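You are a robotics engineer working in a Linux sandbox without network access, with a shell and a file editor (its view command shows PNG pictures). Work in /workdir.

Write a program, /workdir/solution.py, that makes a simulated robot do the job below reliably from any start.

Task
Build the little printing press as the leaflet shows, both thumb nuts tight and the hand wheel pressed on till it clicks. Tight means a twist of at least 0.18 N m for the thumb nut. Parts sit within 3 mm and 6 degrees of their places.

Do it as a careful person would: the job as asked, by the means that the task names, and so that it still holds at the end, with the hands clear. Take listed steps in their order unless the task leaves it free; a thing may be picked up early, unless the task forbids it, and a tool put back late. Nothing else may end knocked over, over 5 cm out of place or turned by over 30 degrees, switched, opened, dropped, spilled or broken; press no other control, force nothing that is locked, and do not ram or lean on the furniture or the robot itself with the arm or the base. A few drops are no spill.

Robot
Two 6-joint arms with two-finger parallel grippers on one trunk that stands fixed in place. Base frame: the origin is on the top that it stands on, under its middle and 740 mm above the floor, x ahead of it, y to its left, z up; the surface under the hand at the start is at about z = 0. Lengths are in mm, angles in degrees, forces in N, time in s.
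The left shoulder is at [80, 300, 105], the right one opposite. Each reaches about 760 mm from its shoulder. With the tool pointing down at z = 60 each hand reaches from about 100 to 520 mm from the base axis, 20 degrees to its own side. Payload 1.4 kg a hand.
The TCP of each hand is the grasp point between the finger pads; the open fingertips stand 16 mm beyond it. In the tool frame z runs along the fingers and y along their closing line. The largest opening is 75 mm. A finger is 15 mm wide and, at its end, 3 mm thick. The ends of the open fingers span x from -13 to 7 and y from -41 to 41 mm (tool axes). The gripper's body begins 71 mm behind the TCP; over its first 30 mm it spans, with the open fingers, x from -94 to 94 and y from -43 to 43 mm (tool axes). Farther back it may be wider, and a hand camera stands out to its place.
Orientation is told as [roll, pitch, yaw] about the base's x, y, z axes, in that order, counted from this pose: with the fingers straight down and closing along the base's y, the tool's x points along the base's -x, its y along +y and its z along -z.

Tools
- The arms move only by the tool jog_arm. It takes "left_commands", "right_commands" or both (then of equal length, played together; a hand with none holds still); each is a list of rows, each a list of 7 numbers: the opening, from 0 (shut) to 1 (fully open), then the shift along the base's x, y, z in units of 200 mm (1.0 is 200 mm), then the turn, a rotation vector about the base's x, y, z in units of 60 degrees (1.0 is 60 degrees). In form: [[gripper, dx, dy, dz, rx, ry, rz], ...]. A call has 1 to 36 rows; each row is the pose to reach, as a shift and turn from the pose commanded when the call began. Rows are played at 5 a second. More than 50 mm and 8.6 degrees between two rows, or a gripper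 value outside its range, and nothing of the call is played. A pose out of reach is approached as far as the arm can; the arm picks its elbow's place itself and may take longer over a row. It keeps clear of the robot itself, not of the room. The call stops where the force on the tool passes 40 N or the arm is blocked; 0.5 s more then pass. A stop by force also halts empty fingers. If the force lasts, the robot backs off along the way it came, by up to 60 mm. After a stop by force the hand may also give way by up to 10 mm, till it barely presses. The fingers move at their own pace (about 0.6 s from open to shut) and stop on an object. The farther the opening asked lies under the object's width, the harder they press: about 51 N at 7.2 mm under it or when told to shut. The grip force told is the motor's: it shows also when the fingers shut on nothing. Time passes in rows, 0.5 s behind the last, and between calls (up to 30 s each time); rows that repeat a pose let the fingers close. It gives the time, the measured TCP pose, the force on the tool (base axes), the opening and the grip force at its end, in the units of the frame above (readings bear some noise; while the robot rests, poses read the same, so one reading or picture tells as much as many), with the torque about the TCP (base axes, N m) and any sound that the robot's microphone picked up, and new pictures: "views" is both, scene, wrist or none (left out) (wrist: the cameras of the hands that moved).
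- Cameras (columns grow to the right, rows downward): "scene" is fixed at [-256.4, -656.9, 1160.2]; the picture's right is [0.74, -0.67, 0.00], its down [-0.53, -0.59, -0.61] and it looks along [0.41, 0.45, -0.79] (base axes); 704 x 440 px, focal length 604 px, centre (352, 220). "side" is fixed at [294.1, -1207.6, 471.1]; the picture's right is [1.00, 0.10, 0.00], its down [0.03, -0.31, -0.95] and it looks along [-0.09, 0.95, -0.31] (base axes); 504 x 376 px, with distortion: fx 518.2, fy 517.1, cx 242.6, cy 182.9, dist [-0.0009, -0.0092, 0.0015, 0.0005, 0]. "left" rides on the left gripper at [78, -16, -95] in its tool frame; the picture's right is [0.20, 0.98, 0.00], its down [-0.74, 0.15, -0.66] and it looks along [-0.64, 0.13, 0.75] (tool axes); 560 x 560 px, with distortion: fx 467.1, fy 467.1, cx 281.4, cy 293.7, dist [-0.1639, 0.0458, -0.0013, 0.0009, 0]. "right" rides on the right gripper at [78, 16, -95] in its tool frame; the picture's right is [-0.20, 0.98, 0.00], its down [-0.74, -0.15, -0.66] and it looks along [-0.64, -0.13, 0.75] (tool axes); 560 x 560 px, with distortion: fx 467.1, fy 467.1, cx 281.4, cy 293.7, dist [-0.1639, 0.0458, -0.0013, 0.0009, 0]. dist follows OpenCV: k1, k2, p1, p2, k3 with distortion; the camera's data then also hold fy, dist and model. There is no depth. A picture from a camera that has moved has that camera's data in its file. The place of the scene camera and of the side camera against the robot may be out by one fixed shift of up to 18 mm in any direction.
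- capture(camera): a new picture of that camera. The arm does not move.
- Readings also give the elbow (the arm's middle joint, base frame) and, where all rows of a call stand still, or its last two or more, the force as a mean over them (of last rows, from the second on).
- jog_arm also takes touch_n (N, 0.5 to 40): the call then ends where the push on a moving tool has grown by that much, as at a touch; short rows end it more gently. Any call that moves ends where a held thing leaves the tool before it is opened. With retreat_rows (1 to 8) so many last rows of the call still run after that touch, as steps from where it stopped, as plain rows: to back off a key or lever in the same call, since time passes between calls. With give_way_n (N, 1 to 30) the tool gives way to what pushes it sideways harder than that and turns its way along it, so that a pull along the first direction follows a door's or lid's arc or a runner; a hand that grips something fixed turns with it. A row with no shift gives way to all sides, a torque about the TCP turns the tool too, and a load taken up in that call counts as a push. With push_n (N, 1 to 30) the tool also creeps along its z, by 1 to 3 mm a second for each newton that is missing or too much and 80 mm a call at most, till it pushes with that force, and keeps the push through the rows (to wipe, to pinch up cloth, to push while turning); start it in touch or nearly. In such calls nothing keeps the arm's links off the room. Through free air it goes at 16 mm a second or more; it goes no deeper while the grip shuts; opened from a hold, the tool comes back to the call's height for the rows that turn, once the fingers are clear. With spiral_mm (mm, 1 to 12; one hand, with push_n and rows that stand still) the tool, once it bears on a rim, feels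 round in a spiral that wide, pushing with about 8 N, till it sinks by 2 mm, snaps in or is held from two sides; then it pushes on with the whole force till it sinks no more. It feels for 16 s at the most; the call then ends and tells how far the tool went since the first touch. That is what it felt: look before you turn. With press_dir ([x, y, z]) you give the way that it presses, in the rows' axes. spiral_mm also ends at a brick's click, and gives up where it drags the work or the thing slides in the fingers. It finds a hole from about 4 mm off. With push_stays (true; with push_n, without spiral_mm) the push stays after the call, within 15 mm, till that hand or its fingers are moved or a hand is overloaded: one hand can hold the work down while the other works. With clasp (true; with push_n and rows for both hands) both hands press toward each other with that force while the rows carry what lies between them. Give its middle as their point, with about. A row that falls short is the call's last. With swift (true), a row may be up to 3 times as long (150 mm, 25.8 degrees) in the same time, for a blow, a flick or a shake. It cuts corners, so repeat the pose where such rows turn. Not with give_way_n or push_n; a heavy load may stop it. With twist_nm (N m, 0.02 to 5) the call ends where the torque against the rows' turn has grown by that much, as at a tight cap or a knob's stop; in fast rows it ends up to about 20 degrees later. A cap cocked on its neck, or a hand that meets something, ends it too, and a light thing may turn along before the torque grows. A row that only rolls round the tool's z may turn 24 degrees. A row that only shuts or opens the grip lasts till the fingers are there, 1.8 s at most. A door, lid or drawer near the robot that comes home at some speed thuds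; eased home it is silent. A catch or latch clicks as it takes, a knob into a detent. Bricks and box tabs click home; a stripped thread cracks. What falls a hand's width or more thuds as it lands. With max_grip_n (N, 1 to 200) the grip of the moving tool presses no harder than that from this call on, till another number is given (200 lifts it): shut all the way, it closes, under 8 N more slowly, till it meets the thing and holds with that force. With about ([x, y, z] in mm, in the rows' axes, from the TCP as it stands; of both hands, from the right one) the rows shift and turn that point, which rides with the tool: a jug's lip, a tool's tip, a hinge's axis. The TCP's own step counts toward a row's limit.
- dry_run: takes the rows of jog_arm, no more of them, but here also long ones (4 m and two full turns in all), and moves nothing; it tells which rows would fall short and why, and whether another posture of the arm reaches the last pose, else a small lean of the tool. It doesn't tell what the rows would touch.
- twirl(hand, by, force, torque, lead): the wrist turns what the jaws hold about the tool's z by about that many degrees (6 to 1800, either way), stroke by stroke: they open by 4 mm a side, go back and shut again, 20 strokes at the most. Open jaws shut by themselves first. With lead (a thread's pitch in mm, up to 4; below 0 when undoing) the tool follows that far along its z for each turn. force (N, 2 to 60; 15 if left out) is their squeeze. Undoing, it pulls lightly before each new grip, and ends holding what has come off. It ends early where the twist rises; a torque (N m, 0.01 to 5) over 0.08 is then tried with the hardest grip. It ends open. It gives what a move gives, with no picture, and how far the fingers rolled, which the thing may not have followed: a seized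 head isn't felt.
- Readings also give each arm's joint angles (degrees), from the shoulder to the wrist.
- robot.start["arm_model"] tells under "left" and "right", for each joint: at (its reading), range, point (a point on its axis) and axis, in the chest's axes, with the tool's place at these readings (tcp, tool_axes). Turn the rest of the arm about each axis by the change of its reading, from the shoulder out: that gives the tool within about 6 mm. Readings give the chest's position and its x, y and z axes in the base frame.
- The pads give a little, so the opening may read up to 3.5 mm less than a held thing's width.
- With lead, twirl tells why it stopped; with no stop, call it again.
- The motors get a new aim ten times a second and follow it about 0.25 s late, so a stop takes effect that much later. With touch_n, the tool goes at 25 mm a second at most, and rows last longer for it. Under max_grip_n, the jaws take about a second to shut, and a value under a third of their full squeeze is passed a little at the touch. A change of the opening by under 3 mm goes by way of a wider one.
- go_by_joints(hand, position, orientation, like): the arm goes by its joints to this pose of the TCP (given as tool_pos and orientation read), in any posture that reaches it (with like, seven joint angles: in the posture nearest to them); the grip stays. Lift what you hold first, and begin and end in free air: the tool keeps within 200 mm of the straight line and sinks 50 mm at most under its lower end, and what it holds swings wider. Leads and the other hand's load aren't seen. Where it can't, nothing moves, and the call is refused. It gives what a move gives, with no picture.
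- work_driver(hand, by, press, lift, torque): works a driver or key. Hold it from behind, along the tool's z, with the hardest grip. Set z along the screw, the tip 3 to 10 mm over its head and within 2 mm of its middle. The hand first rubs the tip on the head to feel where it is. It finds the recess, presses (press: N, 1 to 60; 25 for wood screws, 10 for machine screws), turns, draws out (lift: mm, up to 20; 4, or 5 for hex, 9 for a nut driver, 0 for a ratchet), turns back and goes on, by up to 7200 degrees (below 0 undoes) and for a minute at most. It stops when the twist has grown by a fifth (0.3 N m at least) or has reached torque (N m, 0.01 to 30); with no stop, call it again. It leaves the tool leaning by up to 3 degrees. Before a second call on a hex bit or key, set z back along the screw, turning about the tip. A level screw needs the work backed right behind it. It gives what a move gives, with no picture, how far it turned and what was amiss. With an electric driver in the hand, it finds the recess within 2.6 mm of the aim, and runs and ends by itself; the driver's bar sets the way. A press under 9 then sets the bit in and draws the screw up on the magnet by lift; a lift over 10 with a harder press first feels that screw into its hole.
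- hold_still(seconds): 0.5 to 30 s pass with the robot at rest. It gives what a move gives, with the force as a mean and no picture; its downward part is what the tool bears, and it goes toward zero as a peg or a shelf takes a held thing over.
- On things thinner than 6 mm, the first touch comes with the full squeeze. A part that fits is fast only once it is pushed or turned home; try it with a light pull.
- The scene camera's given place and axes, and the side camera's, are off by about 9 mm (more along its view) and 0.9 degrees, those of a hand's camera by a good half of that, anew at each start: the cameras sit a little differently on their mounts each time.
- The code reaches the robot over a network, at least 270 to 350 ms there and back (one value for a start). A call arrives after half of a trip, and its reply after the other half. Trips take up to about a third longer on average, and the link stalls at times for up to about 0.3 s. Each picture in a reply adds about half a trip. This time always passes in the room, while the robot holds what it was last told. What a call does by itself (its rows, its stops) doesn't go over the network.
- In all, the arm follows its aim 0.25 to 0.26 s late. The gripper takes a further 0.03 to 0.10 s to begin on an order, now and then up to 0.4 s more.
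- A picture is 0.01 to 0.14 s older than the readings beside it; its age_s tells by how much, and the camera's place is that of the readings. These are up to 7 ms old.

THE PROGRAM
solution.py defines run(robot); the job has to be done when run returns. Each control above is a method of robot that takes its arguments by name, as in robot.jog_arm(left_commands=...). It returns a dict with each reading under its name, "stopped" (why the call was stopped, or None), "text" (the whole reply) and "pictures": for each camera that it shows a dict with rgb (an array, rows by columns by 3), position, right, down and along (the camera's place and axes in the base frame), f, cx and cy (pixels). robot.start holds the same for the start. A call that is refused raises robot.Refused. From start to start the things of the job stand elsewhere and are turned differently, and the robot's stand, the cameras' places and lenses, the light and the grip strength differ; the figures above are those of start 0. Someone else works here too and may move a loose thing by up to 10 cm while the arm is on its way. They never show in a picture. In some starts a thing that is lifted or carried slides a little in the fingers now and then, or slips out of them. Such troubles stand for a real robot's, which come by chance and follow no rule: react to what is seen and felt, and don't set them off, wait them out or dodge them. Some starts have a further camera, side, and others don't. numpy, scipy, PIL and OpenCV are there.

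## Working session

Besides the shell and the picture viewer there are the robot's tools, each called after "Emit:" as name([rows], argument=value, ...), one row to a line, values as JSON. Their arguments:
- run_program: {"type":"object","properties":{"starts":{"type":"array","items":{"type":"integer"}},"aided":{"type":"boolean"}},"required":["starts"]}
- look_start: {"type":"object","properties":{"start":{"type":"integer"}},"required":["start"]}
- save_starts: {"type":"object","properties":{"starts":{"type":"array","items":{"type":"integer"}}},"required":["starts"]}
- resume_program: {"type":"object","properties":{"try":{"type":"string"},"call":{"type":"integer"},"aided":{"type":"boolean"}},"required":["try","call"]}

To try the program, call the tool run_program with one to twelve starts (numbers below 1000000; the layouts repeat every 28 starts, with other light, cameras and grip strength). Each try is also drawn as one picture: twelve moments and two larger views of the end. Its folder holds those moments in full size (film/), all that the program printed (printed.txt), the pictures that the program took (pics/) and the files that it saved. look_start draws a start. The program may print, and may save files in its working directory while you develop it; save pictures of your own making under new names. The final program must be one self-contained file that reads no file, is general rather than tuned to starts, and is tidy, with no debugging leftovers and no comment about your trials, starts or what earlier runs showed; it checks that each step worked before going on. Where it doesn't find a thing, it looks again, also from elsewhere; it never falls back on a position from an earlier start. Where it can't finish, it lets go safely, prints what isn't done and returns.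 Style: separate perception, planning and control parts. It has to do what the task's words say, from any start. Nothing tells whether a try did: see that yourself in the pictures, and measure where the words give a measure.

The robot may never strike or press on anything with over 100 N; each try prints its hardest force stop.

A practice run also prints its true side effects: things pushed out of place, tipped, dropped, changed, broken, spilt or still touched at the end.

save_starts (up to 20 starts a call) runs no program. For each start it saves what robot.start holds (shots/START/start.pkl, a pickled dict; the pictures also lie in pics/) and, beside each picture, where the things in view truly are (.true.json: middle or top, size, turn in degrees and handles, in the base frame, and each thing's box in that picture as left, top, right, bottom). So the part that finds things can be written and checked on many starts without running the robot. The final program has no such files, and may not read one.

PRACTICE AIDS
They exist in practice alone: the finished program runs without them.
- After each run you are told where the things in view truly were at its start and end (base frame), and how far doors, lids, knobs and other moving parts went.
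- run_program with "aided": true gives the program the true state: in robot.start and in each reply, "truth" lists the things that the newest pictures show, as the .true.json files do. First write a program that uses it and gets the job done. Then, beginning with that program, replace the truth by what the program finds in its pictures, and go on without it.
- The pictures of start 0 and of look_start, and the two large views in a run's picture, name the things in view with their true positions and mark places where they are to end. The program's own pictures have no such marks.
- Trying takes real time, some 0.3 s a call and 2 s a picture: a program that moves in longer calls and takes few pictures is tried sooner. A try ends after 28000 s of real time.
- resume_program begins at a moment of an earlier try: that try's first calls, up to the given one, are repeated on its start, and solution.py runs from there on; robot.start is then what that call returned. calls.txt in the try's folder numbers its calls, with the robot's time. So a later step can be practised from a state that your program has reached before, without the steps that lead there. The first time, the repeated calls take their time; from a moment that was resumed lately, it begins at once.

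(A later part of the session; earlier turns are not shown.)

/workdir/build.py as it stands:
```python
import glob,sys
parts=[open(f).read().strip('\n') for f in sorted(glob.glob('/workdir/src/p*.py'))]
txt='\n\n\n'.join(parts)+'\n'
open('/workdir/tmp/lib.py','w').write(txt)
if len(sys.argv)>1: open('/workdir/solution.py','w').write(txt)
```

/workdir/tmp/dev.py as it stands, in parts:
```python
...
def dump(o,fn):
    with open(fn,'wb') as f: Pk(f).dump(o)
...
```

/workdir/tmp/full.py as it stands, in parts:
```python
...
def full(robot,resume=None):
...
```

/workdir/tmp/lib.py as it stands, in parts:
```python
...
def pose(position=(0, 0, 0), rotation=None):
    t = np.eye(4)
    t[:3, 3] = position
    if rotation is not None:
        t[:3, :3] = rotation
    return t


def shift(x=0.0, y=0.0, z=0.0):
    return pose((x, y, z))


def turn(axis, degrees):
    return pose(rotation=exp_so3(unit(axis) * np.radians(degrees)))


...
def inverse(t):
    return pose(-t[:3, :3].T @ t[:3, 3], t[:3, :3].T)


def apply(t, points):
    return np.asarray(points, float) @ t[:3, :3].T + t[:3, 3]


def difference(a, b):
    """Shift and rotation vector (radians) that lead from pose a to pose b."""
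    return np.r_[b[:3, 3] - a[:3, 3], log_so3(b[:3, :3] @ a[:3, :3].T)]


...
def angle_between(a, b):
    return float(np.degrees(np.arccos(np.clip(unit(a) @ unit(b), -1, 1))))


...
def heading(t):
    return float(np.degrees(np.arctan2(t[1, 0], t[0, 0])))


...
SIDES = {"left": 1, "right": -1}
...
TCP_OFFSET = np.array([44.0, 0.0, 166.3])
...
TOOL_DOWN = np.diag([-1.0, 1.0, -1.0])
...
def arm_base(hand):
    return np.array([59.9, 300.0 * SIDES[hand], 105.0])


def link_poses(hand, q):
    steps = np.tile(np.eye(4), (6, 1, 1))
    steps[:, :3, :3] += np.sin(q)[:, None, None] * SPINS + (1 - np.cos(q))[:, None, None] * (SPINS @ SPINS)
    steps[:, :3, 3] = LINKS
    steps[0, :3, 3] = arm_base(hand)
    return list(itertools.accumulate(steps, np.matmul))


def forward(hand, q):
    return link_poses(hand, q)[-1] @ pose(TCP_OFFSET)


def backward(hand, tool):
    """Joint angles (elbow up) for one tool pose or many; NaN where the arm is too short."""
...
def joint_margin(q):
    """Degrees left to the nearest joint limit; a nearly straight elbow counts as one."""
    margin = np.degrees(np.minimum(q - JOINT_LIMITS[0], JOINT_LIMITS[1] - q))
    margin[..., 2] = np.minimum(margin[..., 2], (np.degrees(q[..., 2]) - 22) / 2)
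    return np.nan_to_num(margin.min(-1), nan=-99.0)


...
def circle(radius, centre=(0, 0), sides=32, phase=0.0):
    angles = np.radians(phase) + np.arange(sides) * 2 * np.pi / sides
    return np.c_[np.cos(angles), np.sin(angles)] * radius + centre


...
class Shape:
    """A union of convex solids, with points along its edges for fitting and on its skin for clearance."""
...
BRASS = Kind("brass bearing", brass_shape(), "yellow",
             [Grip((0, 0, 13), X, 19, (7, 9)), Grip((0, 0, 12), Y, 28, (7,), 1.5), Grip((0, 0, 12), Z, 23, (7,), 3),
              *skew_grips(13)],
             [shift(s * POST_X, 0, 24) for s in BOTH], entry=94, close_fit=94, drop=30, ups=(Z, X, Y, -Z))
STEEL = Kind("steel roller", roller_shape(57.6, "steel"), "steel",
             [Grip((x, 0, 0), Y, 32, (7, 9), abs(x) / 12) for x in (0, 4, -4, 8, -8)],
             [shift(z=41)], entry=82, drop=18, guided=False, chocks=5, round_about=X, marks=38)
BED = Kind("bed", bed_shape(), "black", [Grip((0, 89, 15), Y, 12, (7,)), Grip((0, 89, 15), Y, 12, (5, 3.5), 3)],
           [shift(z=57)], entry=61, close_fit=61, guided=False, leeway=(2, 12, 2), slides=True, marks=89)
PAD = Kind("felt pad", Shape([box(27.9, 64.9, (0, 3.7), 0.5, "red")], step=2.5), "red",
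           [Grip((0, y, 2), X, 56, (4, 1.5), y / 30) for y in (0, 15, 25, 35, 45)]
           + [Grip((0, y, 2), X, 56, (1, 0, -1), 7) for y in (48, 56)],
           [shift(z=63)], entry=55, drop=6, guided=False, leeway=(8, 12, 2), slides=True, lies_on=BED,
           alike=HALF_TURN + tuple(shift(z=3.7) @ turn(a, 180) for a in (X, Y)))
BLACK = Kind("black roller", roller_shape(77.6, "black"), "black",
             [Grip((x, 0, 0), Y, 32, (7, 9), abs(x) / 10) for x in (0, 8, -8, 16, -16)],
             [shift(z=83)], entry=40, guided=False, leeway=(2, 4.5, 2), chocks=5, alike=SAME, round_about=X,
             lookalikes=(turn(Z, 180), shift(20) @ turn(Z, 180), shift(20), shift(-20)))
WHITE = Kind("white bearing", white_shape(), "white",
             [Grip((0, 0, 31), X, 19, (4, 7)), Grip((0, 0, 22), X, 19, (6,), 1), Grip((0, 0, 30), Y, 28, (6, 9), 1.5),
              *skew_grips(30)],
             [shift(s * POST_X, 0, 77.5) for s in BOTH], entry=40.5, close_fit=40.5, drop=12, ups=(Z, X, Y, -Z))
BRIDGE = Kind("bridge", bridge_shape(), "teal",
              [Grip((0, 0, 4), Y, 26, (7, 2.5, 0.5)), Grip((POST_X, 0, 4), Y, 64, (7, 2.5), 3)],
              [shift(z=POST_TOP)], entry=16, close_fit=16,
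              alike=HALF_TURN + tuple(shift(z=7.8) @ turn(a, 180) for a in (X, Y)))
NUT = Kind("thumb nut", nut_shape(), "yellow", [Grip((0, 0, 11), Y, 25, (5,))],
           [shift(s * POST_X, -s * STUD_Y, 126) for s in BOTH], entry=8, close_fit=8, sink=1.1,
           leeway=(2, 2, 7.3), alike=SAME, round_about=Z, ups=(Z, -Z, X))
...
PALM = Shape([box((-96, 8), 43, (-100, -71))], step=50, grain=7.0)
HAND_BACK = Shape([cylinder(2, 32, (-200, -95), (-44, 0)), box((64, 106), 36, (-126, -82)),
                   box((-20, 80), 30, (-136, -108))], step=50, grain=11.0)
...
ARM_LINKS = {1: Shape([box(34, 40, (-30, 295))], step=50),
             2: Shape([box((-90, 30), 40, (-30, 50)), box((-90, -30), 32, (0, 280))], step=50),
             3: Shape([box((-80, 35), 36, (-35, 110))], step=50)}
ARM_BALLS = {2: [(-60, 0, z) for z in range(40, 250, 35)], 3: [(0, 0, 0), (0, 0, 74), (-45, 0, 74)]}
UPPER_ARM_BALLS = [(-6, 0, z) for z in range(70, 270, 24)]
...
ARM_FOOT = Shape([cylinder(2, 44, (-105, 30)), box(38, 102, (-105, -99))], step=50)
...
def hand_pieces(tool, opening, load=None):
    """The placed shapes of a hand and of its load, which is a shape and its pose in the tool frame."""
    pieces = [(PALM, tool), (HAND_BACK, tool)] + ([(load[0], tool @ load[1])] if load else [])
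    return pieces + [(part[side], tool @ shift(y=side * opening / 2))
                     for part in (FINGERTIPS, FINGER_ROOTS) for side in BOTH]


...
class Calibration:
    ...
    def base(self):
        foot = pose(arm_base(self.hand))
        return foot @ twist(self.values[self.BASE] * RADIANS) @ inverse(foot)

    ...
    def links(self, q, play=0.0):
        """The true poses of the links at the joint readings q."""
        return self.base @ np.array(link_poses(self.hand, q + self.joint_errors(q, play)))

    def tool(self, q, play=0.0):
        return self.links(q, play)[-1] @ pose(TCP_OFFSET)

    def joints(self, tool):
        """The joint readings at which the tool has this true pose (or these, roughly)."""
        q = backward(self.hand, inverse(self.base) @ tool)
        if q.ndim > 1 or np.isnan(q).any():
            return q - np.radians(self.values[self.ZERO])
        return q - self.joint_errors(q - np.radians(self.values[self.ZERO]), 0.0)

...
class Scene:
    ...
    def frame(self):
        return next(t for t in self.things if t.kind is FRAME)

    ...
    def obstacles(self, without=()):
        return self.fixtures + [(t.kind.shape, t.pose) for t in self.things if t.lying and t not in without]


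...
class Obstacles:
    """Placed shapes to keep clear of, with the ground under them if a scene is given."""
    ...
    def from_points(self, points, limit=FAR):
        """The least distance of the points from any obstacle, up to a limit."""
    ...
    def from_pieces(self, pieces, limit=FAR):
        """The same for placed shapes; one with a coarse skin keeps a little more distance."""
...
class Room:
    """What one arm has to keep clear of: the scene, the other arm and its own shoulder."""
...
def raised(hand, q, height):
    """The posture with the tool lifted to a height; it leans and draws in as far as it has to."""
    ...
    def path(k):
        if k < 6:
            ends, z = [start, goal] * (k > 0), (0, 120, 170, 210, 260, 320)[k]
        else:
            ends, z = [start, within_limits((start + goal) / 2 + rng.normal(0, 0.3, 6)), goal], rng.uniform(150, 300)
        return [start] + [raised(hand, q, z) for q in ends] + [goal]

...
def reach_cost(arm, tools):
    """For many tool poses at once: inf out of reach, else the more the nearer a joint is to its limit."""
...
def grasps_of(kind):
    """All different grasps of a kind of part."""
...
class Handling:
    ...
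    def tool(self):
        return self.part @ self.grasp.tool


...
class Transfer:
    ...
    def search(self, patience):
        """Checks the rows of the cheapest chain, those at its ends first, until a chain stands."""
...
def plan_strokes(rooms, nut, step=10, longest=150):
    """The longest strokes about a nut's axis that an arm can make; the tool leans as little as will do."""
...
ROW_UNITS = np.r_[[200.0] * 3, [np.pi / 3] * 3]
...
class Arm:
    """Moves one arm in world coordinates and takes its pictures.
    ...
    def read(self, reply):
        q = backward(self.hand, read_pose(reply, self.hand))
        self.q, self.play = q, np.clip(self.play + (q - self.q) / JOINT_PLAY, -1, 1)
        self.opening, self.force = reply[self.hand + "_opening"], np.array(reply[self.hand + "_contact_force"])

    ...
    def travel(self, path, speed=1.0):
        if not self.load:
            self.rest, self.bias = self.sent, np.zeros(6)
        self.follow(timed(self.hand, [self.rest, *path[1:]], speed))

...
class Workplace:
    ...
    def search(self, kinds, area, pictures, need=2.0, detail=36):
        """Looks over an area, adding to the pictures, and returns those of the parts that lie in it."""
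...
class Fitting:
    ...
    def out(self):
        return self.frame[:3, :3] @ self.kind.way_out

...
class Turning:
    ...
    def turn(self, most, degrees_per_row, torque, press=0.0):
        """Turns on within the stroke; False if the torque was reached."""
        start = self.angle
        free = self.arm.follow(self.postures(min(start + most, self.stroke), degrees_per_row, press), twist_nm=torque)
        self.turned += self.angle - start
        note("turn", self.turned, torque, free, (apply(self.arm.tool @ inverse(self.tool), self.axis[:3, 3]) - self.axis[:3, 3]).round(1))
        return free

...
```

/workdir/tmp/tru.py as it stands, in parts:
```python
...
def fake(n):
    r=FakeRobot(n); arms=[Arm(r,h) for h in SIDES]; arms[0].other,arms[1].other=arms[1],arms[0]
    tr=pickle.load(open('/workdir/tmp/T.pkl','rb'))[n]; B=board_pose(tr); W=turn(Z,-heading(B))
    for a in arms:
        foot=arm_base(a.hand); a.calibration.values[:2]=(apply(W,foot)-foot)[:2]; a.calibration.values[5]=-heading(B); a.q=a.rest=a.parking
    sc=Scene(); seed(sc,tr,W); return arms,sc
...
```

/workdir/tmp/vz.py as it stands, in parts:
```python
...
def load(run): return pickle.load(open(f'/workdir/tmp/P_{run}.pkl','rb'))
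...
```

```bash
cd /workdir; export OMP_NUM_THREADS=1; cat > tmp/t8.py <<'E'
from tru import *
from collections import Counter
def parts_of(room,arm,q,opening):
    L=arm.calibration.links(q); pcs=hand_pieces(L[-1]@pose(TCP_OFFSET),opening); balls=np.vstack([apply(L[k],ARM_BALLS[k]) for k in ARM_BALLS])
    return dict(joint=joint_margin(q)-3,upper=room.things.from_points(apply(L[1],UPPER_ARM_BALLS),70)-40,balls=room.obstacles.from_points(balls,70)-40,hand=room.obstacles.from_pieces(pcs),other=min(room.other_arm.from_pieces(pcs,60),room.other_arm.from_points(balls,100)-40)-25,self=Obstacles([(ARM_LINKS[1],L[1])]).from_pieces(pcs))
if __name__=='__main__':
  for n in (16,26,19,23,25):
    arms,sc=fake(n)
    for k in (BRASS,STEEL,BED,PAD,BLACK,WHITE,BRIDGE):
        for th,s in zip([t for t in sc.things if t.kind is k],k.seats): th.pose=sc.frame.pose@s; th.seat=s
    print('==',n,'frame',sc.frame.pose[:2,3],round(heading(sc.frame.pose)),'base',(arms[0].calibration.base@pose(arm_base('left')))[:2,3])
    for s in NUT.seats:
        nut=sc.frame.pose@s; print(' seat',nut[:3,3],'r',[np.linalg.norm((nut-a.calibration.base@pose(arm_base(a.hand)))[:2,3]).round() for a in arms])
        st=plan_strokes([Room(a,sc,[],a.other.parking) for a in arms],nut); print('   strokes',st and (st.arm.hand,st.angle,angle_between(st.tool[:3,2],-Z)))
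        if st and st.angle>100: continue
        for arm in arms:
            room=Room(arm,sc,[],arm.other.parking)
            for g in sorted([g for g in grasps_of(NUT) if g.tool[2,2]<-.2],key=lambda g:g.tool[2,2])[::2]:
                line=''
                for a in range(0,360,10):
                    t=shift(z=8)@nut@turn(Z,-a)@g.tool; q=arm.calibration.joints(t)
                    if joint_margin(q)<3: line+='.'; continue
                    d=parts_of(room,arm,q,45); k=min(d,key=d.get)
                    line+=('O' if np.isfinite(reach_cost(arm,t)) else 'c') if d[k]>1 else k[0]
                if set(line)!={'.'}: print('   ',arm.hand[0],'%3d'%(angle_between(g.tool[:3,2],-Z)*np.sign(g.tool[2,0])),line)
E
cd tmp; python3 t8.py
```

```text
== 16 frame [167.33 193.96] 179 base [ 49.39 301.91]
 seat [212.96 172.16 132.  ] r [np.float64(209.0), np.float64(491.0)]
   strokes ('left', 150, 0.0)
 seat [121.71 215.76 132.  ] r [np.float64(112.0), np.float64(516.0)]
   strokes ('right', 50, 45.000000000000014)
    l -15 ....................ssscss..........
    l -22 ...................jsssssss.........
    l -37 .....................sssss..........
    l -45 ......................sss...........
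    r  30 .................................o..
    r -37 .....oOOooooooo.....................
    r -45 ....OOOOOOoooooo....................
    r -52 ...OOOOOOOOOOoooo...................
    r -60 ...hOOOOOOOOOOOoo...................
    r  67 .....................h............o.
    r  75 .....................h............o.
== 26 frame [213. 183.] -34 base [ 59.9 300. ]
 seat [186.61 226.13 132.  ] r [np.float64(147.0), np.float64(541.0)]
   strokes ('left', 30, 15.000000000000018)
    l  -7 ccOOj..........................jOOcc
    l -15 cccOOO........................jOOOcc
    l -22 cccOOO........................OOOOcc
    l -37 sssOO..........................OOsss
    l -45 ssss............................Osss
    l -52 sss..............................sss
    l -60 ss................................ss
    r -37 ......................ooooooo.......
    r -45 ....................oooOOOOoooo.....
    r -52 ....................oOOOOOOOOOo.....
    r -60 ...................OhhOOOOOOOOoo....
    r  67 h.............o.....................
    r  75 h.............o.....................
 seat [239.39 139.87 132.  ] r [np.float64(241.0), np.float64(475.0)]
   strokes ('left', 150, 0.0)
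== 19 frame [380.  81.] 16 base [ 59.9 300. ]
 seat [329.99  88.51 132.  ] r [np.float64(343.0), np.float64(473.0)]
   strokes ('left', 140, 7.500000000000012)
 seat [430.01  73.49 132.  ] r [np.float64(434.0), np.float64(526.0)]
   strokes ('left', 70, 15.000000000000018)
    l -15 ..OOOOOOj...........................
    l -22 OOOOOOOOOOO........................O
    l  30 ................OO..........jOO.....
    l -37 OOOOOOOOOOOO......................OO
    l -45 OOOOOOOOOOOOO.....................OO
    l -52 OOOOOOOOOOOOO.....................OO
    l -60 OOhhOOOOOOOOO.....................OO
    l  67 ................hh...........hh.....
    l  75 ................h............h......
    r -37 OO...........................OOOOOOO
    r -45 OOO.........................OOOOOOOO
    r -52 OOOO.......................OOOOOOOOO
    r -60 OOhh.......................OOOOOOOOO
    r  67 ........hO............h.............
    r  75 ........h.............h.............
== 23 frame [413.  69.] 16 base [ 59.9 300. ]
 seat [362.99  76.51 132.  ] r [np.float64(377.0), np.float64(483.0)]
   strokes ('left', 130, 15.000000000000018)
 seat [463.01  61.49 132.  ] r [np.float64(468.0), np.float64(541.0)]
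   strokes ('left', 50, 22.500000000000004)
    l -22 .OOOOOOOOO..........................
    l  30 ................OO...........O......
    l -37 OOOOOOOOOOOO......................jO
    l -45 OOOOOOOOOOOO......................OO
    l -52 OOOOOOOOOOOO......................OO
    l -60 OOhhOOOOOOOO......................OO
    l  67 ................h............hh.....
    l  75 ................h............h......
    r -37 OO............................OOOOOO
    r -45 OOO..........................OOOOOOO
    r -52 OOOO........................OOOOOOOO
    r -60 OOhh........................OOOOOOOO
    r  67 .........O............h.............
    r  75 .........O............h.............
== 25 frame [360.79  15.3 ] 167 base [ 54.66 301.  ]
 seat [400.88 -15.51 132.  ] r [np.float64(469.0), np.float64(439.0)]
   strokes ('right', 50, 15.000000000000018)
    l -22 .................OOOOOOOOO..........
    l  30 .........O......................jO..
    l -37 ...............OOOOOOOOOOOOO........
    l -45 ..............jOOOOOOOOOOOOO........
    l -52 ..............OOOOOOOOOOOOOOO.......
    l -60 ..............OOOOOOhhOOOOOOO.......
    l  67 .........hh.....................hh..
    l  75 .........hb.....................h...
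    r -15 ..........jOOOOO....................
    r -22 .......OOOOOOOOOOOO.................
    r  30 jOO.....................OO..........
    r -37 ......OOOOOOOOOOOOOO................
    r -45 ......OOOOOOOOOOOOOOj...............
    r -52 ......OOOOOOOOOOOOOOO...............
    r -60 ......OOOOOOOOOOOOOOh...............
    r  67 .hh.....................OO..........
    r  75 .h......................O...........
 seat [320.69  46.11 132.  ] r [np.float64(368.0), np.float64(429.0)]
   strokes ('left', 140, 15.000000000000018)
```

```bash
cd /workdir/tmp; export OMP_NUM_THREADS=1; cat > t9.py <<'E'
from t8 import *
for pk in ([20,-35,105,70,0,0],[50,-35,105,70,0,0],[70,-35,105,70,0,0],[50,-50,115,70,0,0],[30,-60,110,70,0,0],[0,-70,120,60,0,0]):
  print('PARK',pk,forward('left',np.radians(pk))[:3,3], np.vstack([apply(t,s.corners) for s,t in hand_pieces(forward('left',np.radians(pk)),75)]).max(0),link_poses('left',np.radians(pk))[2][:3,3])
  for n,si in ((16,1),(26,0)):
    arms,sc=fake(n); arms[0].parking=np.radians(pk)
    for k in (BRASS,STEEL,BED,PAD,BLACK,WHITE,BRIDGE):
        for th,s in zip([t for t in sc.things if t.kind is k],k.seats): th.pose=sc.frame.pose@s; th.seat=s
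    nut=sc.frame.pose@NUT.seats[si]; arm=arms[1]
    room=Room(arm,sc,[],arm.other.parking)
    for g in sorted([g for g in grasps_of(NUT) if -.9<g.tool[2,2]<-.55],key=lambda g:g.tool[2,2]):
        line=''
        for a in range(0,360,10):
            t=shift(z=8)@nut@turn(Z,-a)@g.tool; q=arm.calibration.joints(t)
            if joint_margin(q)<3: line+='.'; continue
            d=parts_of(room,arm,q,45); k=min(d,key=d.get)
            line+=('O' if np.isfinite(reach_cost(arm,t)) else 'c') if d[k]>1 else k[0]
        if 'O' in line: print('   ',n,arm.hand[0],'%3d'%(angle_between(g.tool[:3,2],-Z)*np.sign(g.tool[2,0])),line)
E
python3 t9.py; grep -l "robot's body" /workdir/runs/*/dev.txt /workdir/runs/*/printed.txt 2>/dev/null | head
```

```text
PARK [20, -35, 105, 70, 0, 0] [246.93 368.07 249.07] [311.01 443.16 451.13] [-63.6  255.05 321.26]
    16 r -37 .....oOOooooooo.....................
    16 r  44 .....................O...........oo.
    16 r -45 ....OOOOOOoooooo....................
    16 r -52 ...OOOOOOOOOOoooo...................
    26 r -45 ....................oooOOOOoooo.....
    26 r -52 ....................oOOOOOOOOOo.....
PARK [50, -35, 105, 70, 0, 0] [187.84 452.47 249.07] [265.46 527.82 451.13] [-24.58 199.32 321.26]
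    16 r  37 .....................Oj..........oo.
    16 r  44 .....................O...........oo.
    16 r -45 ....OOOooooooooo....................
    16 r -52 ...OOOOOOOooooooo...................
    26 r  37 .O...........o......................
    26 r -37 ......................OOOOOOO.......
    26 r -45 ....................OOOOOOOOOoo.....
    26 r -52 ....................OOOOOOOOOoo.....
PARK [70, -35, 105, 70, 0, 0] [127.97 487.03 249.07] [203.06 551.11 451.13] [ 14.95 176.5  321.26]
    16 r  44 .....................O...........oo.
    16 r -52 ...OOoooooooooooo...................
    26 r  37 .O...........o......................
    26 r -37 ......................OOOOOOo.......
    26 r -45 ....................OOOOOOOOooo.....
    26 r -52 ....................OOOOOOOOooo.....
PARK [50, -50, 115, 70, 0, 0] [158.41 417.4  231.59] [229.78 485.3  426.75] [-57.24 160.4  274.7 ]
    16 r  37 .....................Oj..........oo.
    16 r -37 .....OOoooooooo.....................
    16 r  44 .....................O...........oo.
    16 r -45 ....OOOOOOoooooo....................
    16 r -52 ...OOOOOOOOOooooo...................
    26 r  37 .O...........o......................
    26 r -37 ......................OOOOOOO.......
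    26 r -45 ....................OOOOOOOOOoo.....
    26 r -52 ....................OOOOOOOOOOo.....
PARK [30, -60, 110, 70, 0, 0] [169.53 363.29 282.19] [205.5  420.72 448.01] [-120.78  195.68  237.  ]
    16 r -37 .....ooOooooooo.....................
    16 r -45 ....OoOOOOoooooo....................
    16 r -52 ...oOOOOOOOOOOooo...................
    26 r  37 .O...........o......................
    26 r -37 ......................Ooooooo.......
    26 r -45 ....................OOOOOOooooo.....
    26 r -52 ....................OOOOOOOOooo.....
PARK [0, -70, 120, 60, 0, 0] [191.69 300.   275.21] [209.23 364.5  415.03] [-168.18  300.    195.29]
/workdir/runs/006_start1/printed.txt
```

```bash
cd /workdir; grep -h "robot's body" runs/006_start1/printed.txt | cut -c1-900 | head -3; sed -n 1,200p src/p30_calibration.py
```

```text
left want [212.1 311.7  95.8] [  6.4 -28.1  -8.8] got [209.6, 325.0, 95.7] [6.5, -21.8, -24.6] [-7.6, -41.2, 0.0, 138.0, 61.2, 84.3, -29.8] None ["row 8 (row 8: the arm would meet the robot's body; short by 7.0 mm and 9.0 degrees)"]
left want [269.2 322.6  88.1] [-1.2  6.1 52.7] got [209.5, 324.8, 95.9] [6.6, -21.8, -24.7] [-7.5, -41.3, 0.0, 138.1, 61.2, 84.2, -29.8] None ["row 1 (row 1: the arm would meet the robot's body; short by 3.0 mm and 7.0 degrees)"]
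right want [ 192.1 -164.2   86.2] [ -7.7 -33.   59.7] got [181.2, -157.5, 88.3] [-2.1, -28.1, 42.4] [53.8, -36.5, 0.0, 139.3, 49.9, 97.4, 10.1] None ["row 10 (row 10: the arm would meet the robot's body; short by 5.0 mm and 7.0 degrees)"]
# =============================================================================
# PERCEPTION: what an arm's readings mean in the world
# =============================================================================
# The world frame lies along the board's grid, near the base frame, with z = 0 on the table.

RADIANS = np.r_[1, 1, 1, [np.pi / 180] * 3]
JOINT_PLAY = np.radians(0.15)


def carried(frame, target):
    """How shifts and turns (degrees) along the axes of a frame displace a target pose."""
    r = frame[:3, :3]
    lever = np.cross(r.T, target[:3, 3] - frame[:3, 3]).T
    return np.block([[r, lever], [np.zeros((3, 3)), r]]) * RADIANS


@dataclass
class Sighting:
    """A camera pose measured on the grid, with the joint readings that belong to it."""
    q: np.ndarray
    play: np.ndarray
    pose: np.ndarray
    noise: np.ndarray


class Calibration:
    """The base pose, joint zeros, sag, play and camera mount of one arm."""

    BASE, ZERO, SAG, PLAY, MOUNT = (slice(k, k + 6) for k in range(0, 30, 6))
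    MEAN = np.r_[0, 0, 0, 0, -0.8, 0, np.zeros(6), 0, 0.03, 0.04, 0.2, 0.4, 0, -0.14, [-0.03] * 5, np.zeros(6)]
    SPREAD = np.r_[40, 40, 2.5, 0.3, 0.5, 4, 0.01, 0.7, 0.7, 3.5, 2, 3, 0.001, 0.03, 0.03, 0.1, 0.2, 0.001,
                   0.05, [0.03] * 5, 3.5, 3.5, 9, 0.4, 0.4, 0.4]
    SCATTER = np.diag((np.r_[[0.35] * 3, [0.07] * 3] * RADIANS) ** 2)

    def __init__(self, hand, nominal_mount):
        self.hand, self.nominal_mount = hand, nominal_mount
        self.finger_sighting = None
        self.forget()

    def forget(self):
        self.values, self.covariance, self.sightings = self.MEAN.copy(), np.diag(self.SPREAD ** 2), []

    @property
    def base(self):
        foot = pose(arm_base(self.hand))
        return foot @ twist(self.values[self.BASE] * RADIANS) @ inverse(foot)

    @property
    def mount(self):
        return self.nominal_mount @ twist(self.values[self.MOUNT] * RADIANS)

    def joint_errors(self, q, play):
        torques = gravity_torques(link_poses(self.hand, q))
        return np.radians(self.values[self.ZERO] + self.values[self.SAG] * torques + self.values[self.PLAY] * play)

    def links(self, q, play=0.0):
        """The true poses of the links at the joint readings q."""
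        return self.base @ np.array(link_poses(self.hand, q + self.joint_errors(q, play)))

    def tool(self, q, play=0.0):
        return self.links(q, play)[-1] @ pose(TCP_OFFSET)

    def joints(self, tool):
        """The joint readings at which the tool has this true pose (or these, roughly)."""
        q = backward(self.hand, inverse(self.base) @ tool)
        if q.ndim > 1 or np.isnan(q).any():
            return q - np.radians(self.values[self.ZERO])
        return q - self.joint_errors(q - np.radians(self.values[self.ZERO]), 0.0)

    def camera(self, q, play):
        """The camera's pose and its slopes by the calibration's values."""
        links = self.links(q, play)
        camera = links[-1] @ pose(TCP_OFFSET) @ self.mount
        joints = np.stack([carried(link, camera)[:, 3:] @ axis for link, axis in zip(links, JOINT_AXES)], 1)
        foot = carried(pose(apply(self.base, arm_base(self.hand))), camera)
        return camera, np.hstack([foot, joints, joints * gravity_torques(links), joints * play,
                                  carried(camera, camera)])

    def refit(self, rounds=1):
        for _ in range(rounds):
            normal, pull = np.diag(self.SPREAD ** -2.0), (self.MEAN - self.values) / self.SPREAD ** 2
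            for s in self.sightings:
                camera, slopes = self.camera(s.q, s.play)
                miss, weight = difference(camera, s.pose), np.linalg.inv(s.noise + self.SCATTER)
                if len(self.sightings) > 6:
                    weight = weight / (1 + miss @ weight @ miss / 40)
                normal += slopes.T @ weight @ slopes
                pull += slopes.T @ weight @ miss
            if self.finger_sighting is not None:
                mount, weight = self.finger_sighting
                slopes = carried(self.mount, self.mount)
                normal[self.MOUNT, self.MOUNT] += slopes.T @ weight @ slopes
                pull[self.MOUNT] += slopes.T @ weight @ difference(self.mount, mount)
            self.covariance = np.linalg.inv(normal)
            self.values = self.values + self.covariance @ pull

    def sight(self, picture, q, play):
        """Measures the camera's pose on the grid, up to whole squares; None if too little of it shows."""
        camera, slopes = self.camera(q, play)
        doubt = np.sqrt(np.diag(slopes @ self.covariance @ slopes.T))
        found = locate_on_grid(grid_line_points(picture), shift(z=-BOARD_TOP) @ camera, doubt[:3].max() > 3)
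        if found is None:
            return None
        return Sighting(q, play, shift(z=BOARD_TOP) @ found[0], np.linalg.inv(found[1] + 1e-6 * np.eye(6)))

    def learn(self, sighting):
        """Takes the sighting in if, moved by whole squares, it agrees with what is known."""
        camera, slopes = self.camera(sighting.q, sighting.play)
        weight = np.linalg.inv(slopes @ self.covariance @ slopes.T + sighting.noise + self.SCATTER)
        nearest = np.round((camera - sighting.pose)[:2, 3] / GRID_PITCH)
        options = [shift(*(nearest + step) * GRID_PITCH) @ sighting.pose
                   for step in itertools.product((-1, 0, 1), repeat=2)]
        surprise = [difference(camera, t) @ weight @ difference(camera, t) for t in options]
        if min(surprise) > 60:
            return False
        sighting.pose = options[int(np.argmin(surprise))]
        self.sightings = self.sightings[:16] + self.sightings[16:][-40:] + [sighting]
        self.refit(3 if len(self.sightings) < 6 else 1)
        return True

    def learn_afresh(self, sightings):
        """Starts from the one sighting that most of the others agree with."""
        def start_from(first):
            self.forget()
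            return sum(self.learn(s) for s in sorted(sightings, key=lambda s: np.abs(s.q - first.q).sum()))

        counts = []
        for first in sightings:
            counts.append(start_from(first))
            if counts[-1] >= 0.8 * len(sightings):
                return
        if counts:
            start_from(sightings[int(np.argmax(counts))])

    def move_world(self, squares):
        for s in self.sightings:
            s.pose = shift(*squares * GRID_PITCH) @ s.pose
        self.values[:2] += squares * GRID_PITCH
        self.refit(2)

    def best_pose(self, q, play, sighting):
        """The camera's pose from the readings and the grid together."""
        camera = self.camera(q, play)[0]
        if not any(sighting is s for s in self.sightings):
            return camera
        gain = self.SCATTER @ np.linalg.inv(self.SCATTER + sighting.noise)
        return displaced(camera, gain @ difference(camera, sighting.pose))


def tie_together(left, right, start):
    """Shifts the right arm's world by whole squares so that both arms agree on it."""
    read = [read_pose(start, c.hand) for c in (left, right)]
    true = [c.tool(backward(c.hand, t))[:3, 3] for c, t in zip((left, right), read)]
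    yaw = (left.values[5] + right.values[5]) / 2
    expected = true[0] + apply(turn(Z, yaw), read[1][:3, 3] - read[0][:3, 3])
    right.move_world(np.round((expected - true[1])[:2] / GRID_PITCH))
```

```bash
cd /workdir; export OMP_NUM_THREADS=1; cat > solution.py <<'E'
import sys; sys.path.insert(0,'/workdir/tmp')
from lib import *
import pickle
def run(robot):
    rng=np.random.default_rng(1); hand='left'
    arms=[Arm(robot,h) for h in SIDES]; arms[0].other,arms[1].other=arms[1],arms[0]; arm=arms[0]
    arm.travel([arm.rest, raised(hand, arm.rest, 205), arm.parking])
    origin=forward(hand,arm.sent); out=[]
    while len(out)<500:
        R=turn(apply(turn(Z,rng.uniform(0,360)),X),rng.uniform(0,45))[:3,:3]@turn(Z,rng.uniform(0,360))[:3,:3]@TOOL_DOWN
        z=rng.choice([15,25,50,90,140,150]); az=np.radians(rng.uniform(-60,20)); d=np.array([np.cos(az),np.sin(az),0])
        tools=[pose(arm_base(hand)*(1,1,0)+d*r+z*Z,R) for r in np.arange(290,50,-5.)]
        qs=[backward(hand,t) for t in tools]; ok=[joint_margin(q)>2 for q in qs]
        if not any(ok): continue
        a=ok.index(True); b=(ok+[False]).index(False,a); qs=qs[a:b][-30:]
        L=link_poses(hand,qs[-1]); pcs=hand_pieces(L[-1]@pose(TCP_OFFSET),45)
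        if len(qs)<4 or Obstacles([(ARM_LINKS[1],L[1]),(ARM_FOOT,pose(arm_base(hand)))]).from_pieces(pcs)>15: continue
        qs=[arm.sent+(qs[0]-arm.sent)*u for u in np.arange(1,6)/6]+qs
        rows=[[.6,*(difference(origin,forward(hand,q))/ROW_UNITS).tolist()] for q in qs]
        try: rep=robot.dry_run(left_commands=rows); out.append((qs,rep['text']))
        except robot.Refused as e: out.append((qs,'REFUSED '+str(e)))
    pickle.dump(out,open('dry.pkl','wb'))
    for o in out[:4]: print(len(o[0]),o[1][:600])
E
python3 build.py
```

```text
(no output)
```

Emit:
run_program(starts=[1], aided=true)

```text
start 1: the program ran to its end; ended at 186 s after 501 calls; force stops 0; side effects: none; picture: runs/028_start1/film.png
truly, at the start (base frame, mm): press frame middle [211.0, 137.0, 73.0], turned 179.0 degrees; brass lower bearing middle [334.0, 54.0, 18.0], turned 138.0 degrees; white upper bearing middle [224.0, -132.0, 26.0], turned -158.0 degrees; brass lower bearing middle [483.0, 34.0, 18.0], turned -68.0 degrees; white upper bearing middle [550.0, -228.0, 26.0], turned 146.0 degrees; steel roller middle [266.0, 316.0, 22.0], turned -179.0 degrees; black rubber roller middle [277.0, -94.0, 22.0], turned -179.0 degrees; press bed middle [355.0, 529.0, 23.0], turned -143.0 degrees; red felt pad middle [413.0, 374.0, 16.0], turned -89.0 degrees; teal top bridge middle [458.0, -215.0, 18.0], turned -89.0 degrees; thumb nut middle [401.0, 157.0, 14.0], turned -176.0 degrees; thumb nut middle [500.0, -13.0, 14.0], turned 94.0 degrees; red hand wheel middle [335.0, -264.0, 33.0], turned 1.0 degrees; grey work board middle [459.0, 121.0, 7.0], turned -89.0 degrees; yellow t-shirt middle [351.0, -539.0, 33.0]; leaflet middle [618.0, 125.0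, 139.0], turned -89.0 degrees
truly, at the end (base frame, mm): press frame middle [211.0, 137.0, 73.0], turned 179.0 degrees; brass lower bearing middle [334.0, 54.0, 18.0], turned 138.0 degrees; white upper bearing middle [224.0, -132.0, 26.0], turned -158.0 degrees; brass lower bearing middle [483.0, 34.0, 18.0], turned -68.0 degrees; white upper bearing middle [550.0, -228.0, 26.0], turned 146.0 degrees; steel roller middle [266.0, 316.0, 22.0], turned -179.0 degrees; black rubber roller middle [277.0, -94.0, 22.0], turned -179.0 degrees; press bed middle [355.0, 529.0, 23.0], turned -143.0 degrees; red felt pad middle [413.0, 374.0, 16.0], turned -89.0 degrees; teal top bridge middle [458.0, -215.0, 18.0], turned -89.0 degrees; thumb nut middle [401.0, 157.0, 14.0], turned -176.0 degrees; thumb nut middle [500.0, -13.0, 14.0], turned 94.0 degrees; red hand wheel middle [335.0, -264.0, 33.0], turned 1.0 degrees; yellow t-shirt middle [351.0, -539.0, 33.0]; grey work board middle [459.0, 121.0, 7.0], turned -89.0 degrees
35 every row is in reach
35 left hand would fall short: row 25, 26, 27, 28, 29, 30, 31, 32, 33, 34, 35 (row 25: the arm would meet the robot's body; short by 4.0 mm and 0.0 degrees; no clear posture reaches the last pose from here)
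35 left hand would fall short: row 25, 26, 27, 28, 29, 30, 31, 32, 33, 34, 35 (row 25: the arm would meet the robot's body; short by 7.0 mm and 0.0 degrees; no clear posture reaches the last pose from here)
35 left hand would fall short: row 23, 24, 25, 26, 27, 28, 29, 30, 31, 32, 33, 34, 35 (row 23: the arm would meet the robot's body; short by 5.0 mm and 0.0 degrees; no clear posture reaches the last pose from here)
```

```bash
cd /workdir/tmp; export OMP_NUM_THREADS=1; cat > t10.py <<'E'
from tru import *
import re
from collections import Counter
D=pickle.load(open('/workdir/runs/028_start1/dry.pkl','rb')); hand='left'; B=[];F=[]
why=Counter()
for qs,t in D:
    m=re.search(r'\(row (\d+): ([^;]*); short by ([\d.]+) mm and ([\d.]+)',t)
    if not m: why['ok' if 'every' in t else t[:40]]+=1; F.append(qs[-1]); continue
    k=int(m[1])-1; why[m[2]+(' early' if k<6 else '')]+=1
    if k>=6 and 'body' in m[2]:
        u=np.clip(float(m[3])/5,0,1.6); B.append(qs[k]+(qs[k-1]-qs[k])*u)
print(why)
CAM=Shape([HAND_BACK.solids[1]],step=50,grain=5); ROD=Shape([HAND_BACK.solids[2]],step=50,grain=5); MOT=Shape([HAND_BACK.solids[0]],step=50,grain=5)
def feats(q):
    L=link_poses(hand,q); T=L[-1]@pose(TCP_OFFSET); o={}
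    hp=dict(cam=[(CAM,T)],rod=[(ROD,T)],mot=[(MOT,T)],palm=[(PALM,T)],fing=hand_pieces(T,45)[2:])
    for n,(s,t) in dict(l1=(ARM_LINKS[1],L[1]),foot=(ARM_FOOT,pose(arm_base(hand)))).items():
        ob=Obstacles([(s,t)])
        for h,p in hp.items(): o[n+'-'+h]=min(ob.from_points(apply(tt,ss.skin),80) for ss,tt in p)
    return o,T,L
pickle.dump((B,F),open('selfb.pkl','wb'))
for name,Q in (('boundary',B),('free',F)):
    R={}
    for q in Q:
        o,T,L=feats(q); k=min(o,key=o.get); R.setdefault(k,[]).append(o[k])
    print(name)
    for k,v in R.items(): print('  ',k,len(v),np.percentile(v,[0,10,50,90,100]).round(0))
E
python3 t10.py
```

```text
Counter({"the arm would meet the robot's body": 394, 'ok': 57, "the arm would meet the robot's body early": 38, 'joint 6 at its end (1 is at the shoulder) early': 11})
boundary
   l1-fing 114 [-1.  7. 14. 20. 22.]
   l1-cam 198 [-34. -29.  -8.   6.  26.]
   l1-rod 26 [-27. -14.  -3.   3.  18.]
   l1-mot 6 [-5. -2.  2.  5.  7.]
   l1-palm 19 [-9. -3.  9. 15. 21.]
   foot-fing 26 [ 9. 12. 17. 28. 32.]
   foot-cam 5 [-28. -27. -15.   9.  10.]
free
   l1-cam 52 [-28. -17.  -1.  17.  19.]
   l1-fing 5 [10. 10. 13. 14. 15.]
```

```bash
cd /workdir/tmp; export OMP_NUM_THREADS=1; cat > t11.py <<'E'
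from tru import *
import re
from scipy.optimize import least_squares
D=pickle.load(open('/workdir/runs/028_start1/dry.pkl','rb')); hand='left'; B=[];F=[]
for qs,t in D:
    m=re.search(r'\(row (\d+): ([^;]*); short by ([\d.]+) mm and ([\d.]+)',t)
    if not m: F+=qs[-1:]; continue
    k=int(m[1])-1
    if k>=6 and 'body' in m[2]:
        u=np.clip(float(m[3])/5,0,1.6); B.append(qs[k]+(qs[k-1]-qs[k])*u)
def prep(Q):
    L=[link_poses(hand,q) for q in Q]; T=np.array([l[-1]@pose(TCP_OFFSET) for l in L]); return np.array([inverse(l[1]) for l in L])@T, inverse(pose(arm_base(hand)))@T
PB,PF=prep(B),prep(F)
def dists(x,P):
    # link capsule: x off, z0 ; foot capsule top z, extra radius; spheres
    S=x[4:].reshape(-1,4); out=[]
    for T,(xo,z0,z1,r) in zip(P,((x[0],x[1],264,0),(0,-105,x[2],x[3]))):
        c=np.einsum('nij,sj->nsi',T[:,:3,:3],S[:,:3])+T[:,None,:3,3]
        d=np.sqrt((c[...,0]-xo)**2+c[...,1]**2+(c[...,2]-np.clip(c[...,2],z0,z1))**2)-S[:,3]-r
        out.append(d)
    return np.concatenate(out,1)
x0=np.r_[0,0,0,10, 78,-16,-95,55, -10,0,0,70, -10,30,0,55,-10,-30,0,55, -60,0,-50,80, -80,30,-70,60,-80,-30,-70,60, -44,0,-130,70, 30,0,-125,55]
def res(x): return np.r_[dists(x,PB).min(1),np.minimum(dists(x,PF).min(1),0),.03*(x-x0)]
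r=least_squares(res,x0,loss='soft_l1',f_scale=1.5); x=r.x; print(x[:4]); print(x[4:].reshape(-1,4).round(0))
d=dists(x,PB); print(np.percentile(d.min(1),[0,2,10,50,90,98,100]),np.bincount(d.argmin(1)))
print(np.percentile(dists(x,PF).min(1),[0,10,50]))
E
python3 t11.py
```

```text
[  6.31  -4.1  -10.9   21.07]
[[  81.  -19. -114.   59.]
 [ -17.    1.  -10.   59.]
 [  -4.   49.  -48.   58.]
 [   3.  -56.  -41.   52.]
 [ -60.   -1.  -49.   83.]
 [ -71.   35.  -60.   72.]
 [ -65.  -12.  -72.   97.]
 [ -42.   -5. -147.   76.]
 [  19.   -2. -121.   47.]]
[-23.26 -11.67  -6.43   0.06   8.24  32.05  46.65] [106   1  54  35   0  24  26   7   0  33   1  54  36   0  14   3]
[-10.83  -0.71  12.46]
```

```bash
cd /workdir/tmp; export OMP_NUM_THREADS=1; cat > t12.py <<'E'
from tru import *
import re
from scipy.optimize import least_squares
D=pickle.load(open('/workdir/runs/028_start1/dry.pkl','rb')); hand='left'; B=[];F=[]
for qs,t in D:
    m=re.search(r'\(row (\d+): ([^;]*); short by ([\d.]+) mm and ([\d.]+)',t)
    if not m: F+=qs[-1:]; continue
    k=int(m[1])-1
    if k>=6 and 'body' in m[2]:
        u=np.clip(float(m[3])/5,0,1.6); B.append(qs[k]+(qs[k-1]-qs[k])*u)
def prep(Q):
    L=[link_poses(hand,q) for q in Q]; T=np.array([l[-1]@pose(TCP_OFFSET) for l in L]); return np.array([inverse(l[1]) for l in L])@T, np.array([inverse(l[0]) for l in L])@T
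PB,PF=prep(B),prep(F)
W,H=1500,760; img=np.full((H,W,3),255,np.uint8)
def px(p,k): return int(250+500*k+p[0]*2),int(H-260-p[1]*2)
cam=np.array([84,-17,-104.]); 
for P,col in ((PF,(0,160,0)),(PB,(0,0,255))):
  for T1,T0 in zip(*P):
    c1=apply(T1,cam); c0=apply(T0,cam)
    fing=np.vstack([apply(t,s.corners) for s,t in hand_pieces(T1,45)[2:]]); df=np.hypot(fing[:,0],fing[:,1]).min()
    if np.hypot(*c1[:2])>df+15: continue
    cv2.circle(img,px(c1[[0,2]],0),2,col,-1); cv2.circle(img,px(c1[[0,1]],1),2,col if c1[2]>50 else (255,0,0) if col[2] else (160,160,0),-1); cv2.circle(img,px((np.hypot(*c1[:2]),c1[2]),2),2,col,-1)
for k in range(3):
    for v in range(-100,101,50): cv2.line(img,px((v,-100),k),px((v,250),k),(200,200,200))
    for v in range(-100,251,50): cv2.line(img,px((-100,v),k),px((100,v),k),(200,200,200))
    cv2.circle(img,px((0,0),k),4,(0,0,0),-1)
cv2.imwrite('a.png',img)
E
python3 t12.py
```

```text
(no output)
```

View /workdir/tmp/a.png

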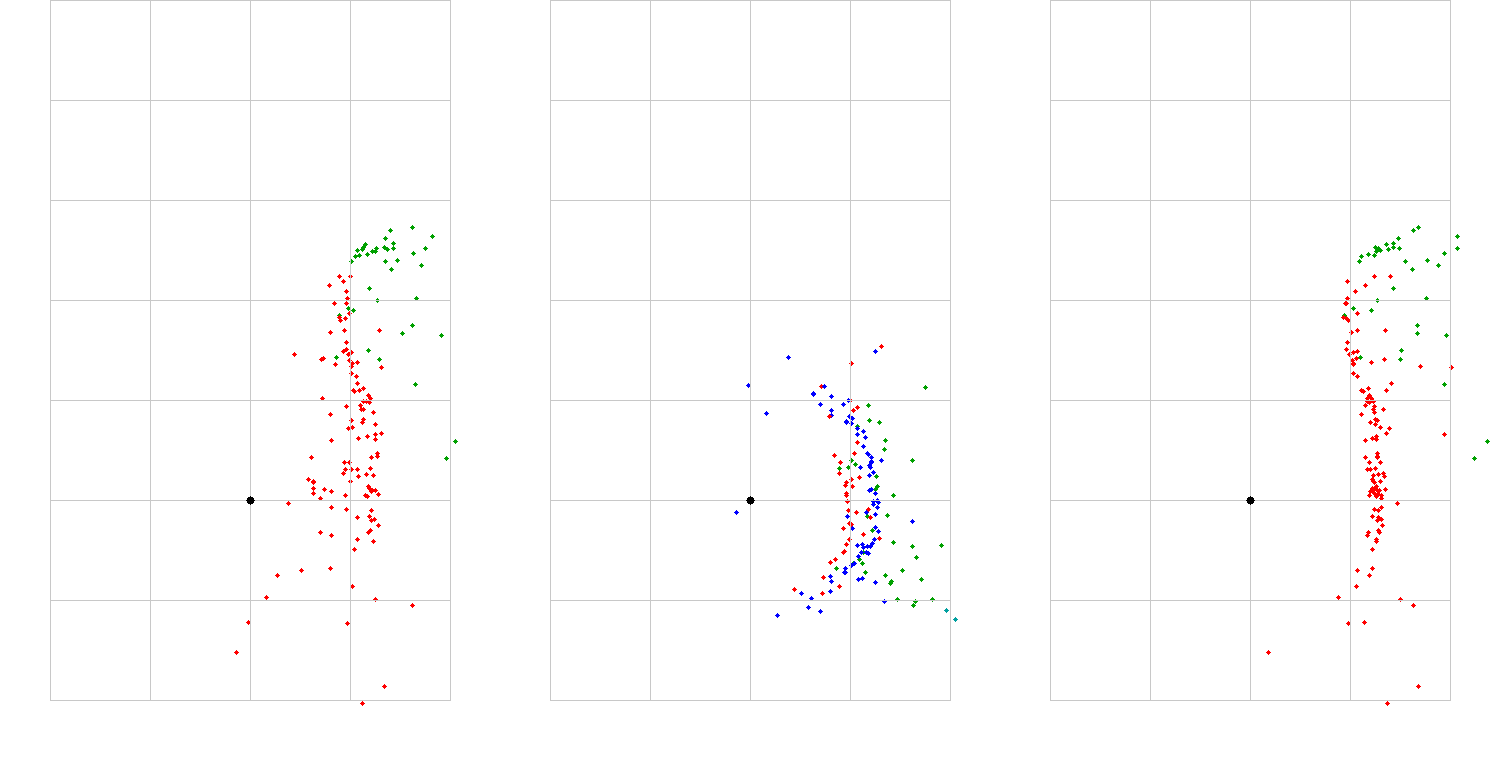

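```bash
cd /workdir/tmp; export OMP_NUM_THREADS=1; cat > t13.py <<'E'
exec(open('t12.py').read().split('W,H=')[0])
img=np.full((800,1500,3),255,np.uint8)
def px(p,k): return int(60+370*k+p[0]*2),int(440-p[1]*2)
cam=np.array([84,-17,-104.])
MOT=Shape([HAND_BACK.solids[0]],step=50,grain=5)
def camgap(T1):
    c=apply(T1,cam); return np.linalg.norm([c[0],c[1],min(c[2],0)])-np.interp(c[2],[50,85],[62,49])
out=[]
for T1,T0 in zip(*PB):
    if camgap(T1)<5: continue
    P={'fing':np.vstack([apply(t,s.skin) for s,t in hand_pieces(np.eye(4),45)[2:]]),'palm':PALM.skin,'mot':MOT.skin,'rod':np.array([(x,0,-125) for x in range(-20,81,5)])}
    best=[]
    for k,p in P.items():
        a=apply(T1,p); d=np.linalg.norm(np.c_[a[:,:2],np.minimum(a[:,2],0)],axis=1); i=d.argmin(); best.append((d[i],k,'l1',a[i,2],p[i]))
        a=apply(T0,p); d=np.linalg.norm(np.c_[a[:,:2],np.maximum(a[:,2],0)],axis=1); i=d.argmin(); best.append((d[i]-5,k,'foot',a[i,2],p[i]))
    out.append(min(best,key=lambda b:b[0])+(camgap(T1),))
from collections import defaultdict
G=defaultdict(list)
for o in out: G[o[1],o[2]].append(o)
for k,v in G.items():
    print(k,len(v),np.percentile([o[0] for o in v],[0,10,50,90,100]).round(),'z',np.percentile([o[3] for o in v],[0,50,100]).round())
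    for o in sorted(v,key=lambda o:-o[0])[:3]: print('     ',round(o[0]),round(o[3]),o[4].round(),round(o[5]))
print(np.percentile([camgap(T) for T in PB[0] if camgap(T)<5],[0,5,25,50,75,95]).round(1), min(camgap(T) for T in PF[0]))
E
python3 t13.py
```

```text
('fing', 'l1') 187 [ 47.  53.  61.  72. 105.] z [-55. -20.  26.]
      105 -8 [  6. -49. -60.] 96
      99 -33 [  6. -50. -70.] 80
      96 -27 [  6. -50. -70.] 35
('palm', 'l1') 54 [33. 42. 50. 73. 96.] z [-47. -27.   8.]
      96 -23 [   8.  -43. -100.] 57
      91 -22 [   8.  -43. -100.] 40
      84 -34 [   8.   43. -100.] 64
('rod', 'foot') 3 [45. 46. 48. 58. 61.] z [-48.   9.  14.]
      61 -48 [  80    0 -125] 15
      48 9 [  80    0 -125] 14
      45 14 [  60    0 -125] 17
('mot', 'l1') 11 [45. 45. 47. 65. 68.] z [-27. -22. -14.]
      68 -27 [ -44.   32. -141.] 111
      65 -24 [ -38.  -31. -148.] 70
      51 -18 [ -32.  -30. -177.] 74
('fing', 'foot') 16 [43. 49. 55. 88. 97.] z [-90. -78. -49.]
      97 -76 [  5. -26.  14.] 78
      92 -83 [  5. -26.  14.] 86
      85 -77 [  5. -26.  14.] 71
('rod', 'l1') 19 [45. 52. 74. 84. 98.] z [-75. -18. 107.]
      98 -75 [  80    0 -125] 61
      84 58 [  80    0 -125] 8
      84 -25 [  80    0 -125] 35
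[-6.4 -4.4 -1.7  0.1  2.3  4.3] -1.7937651901583607
```

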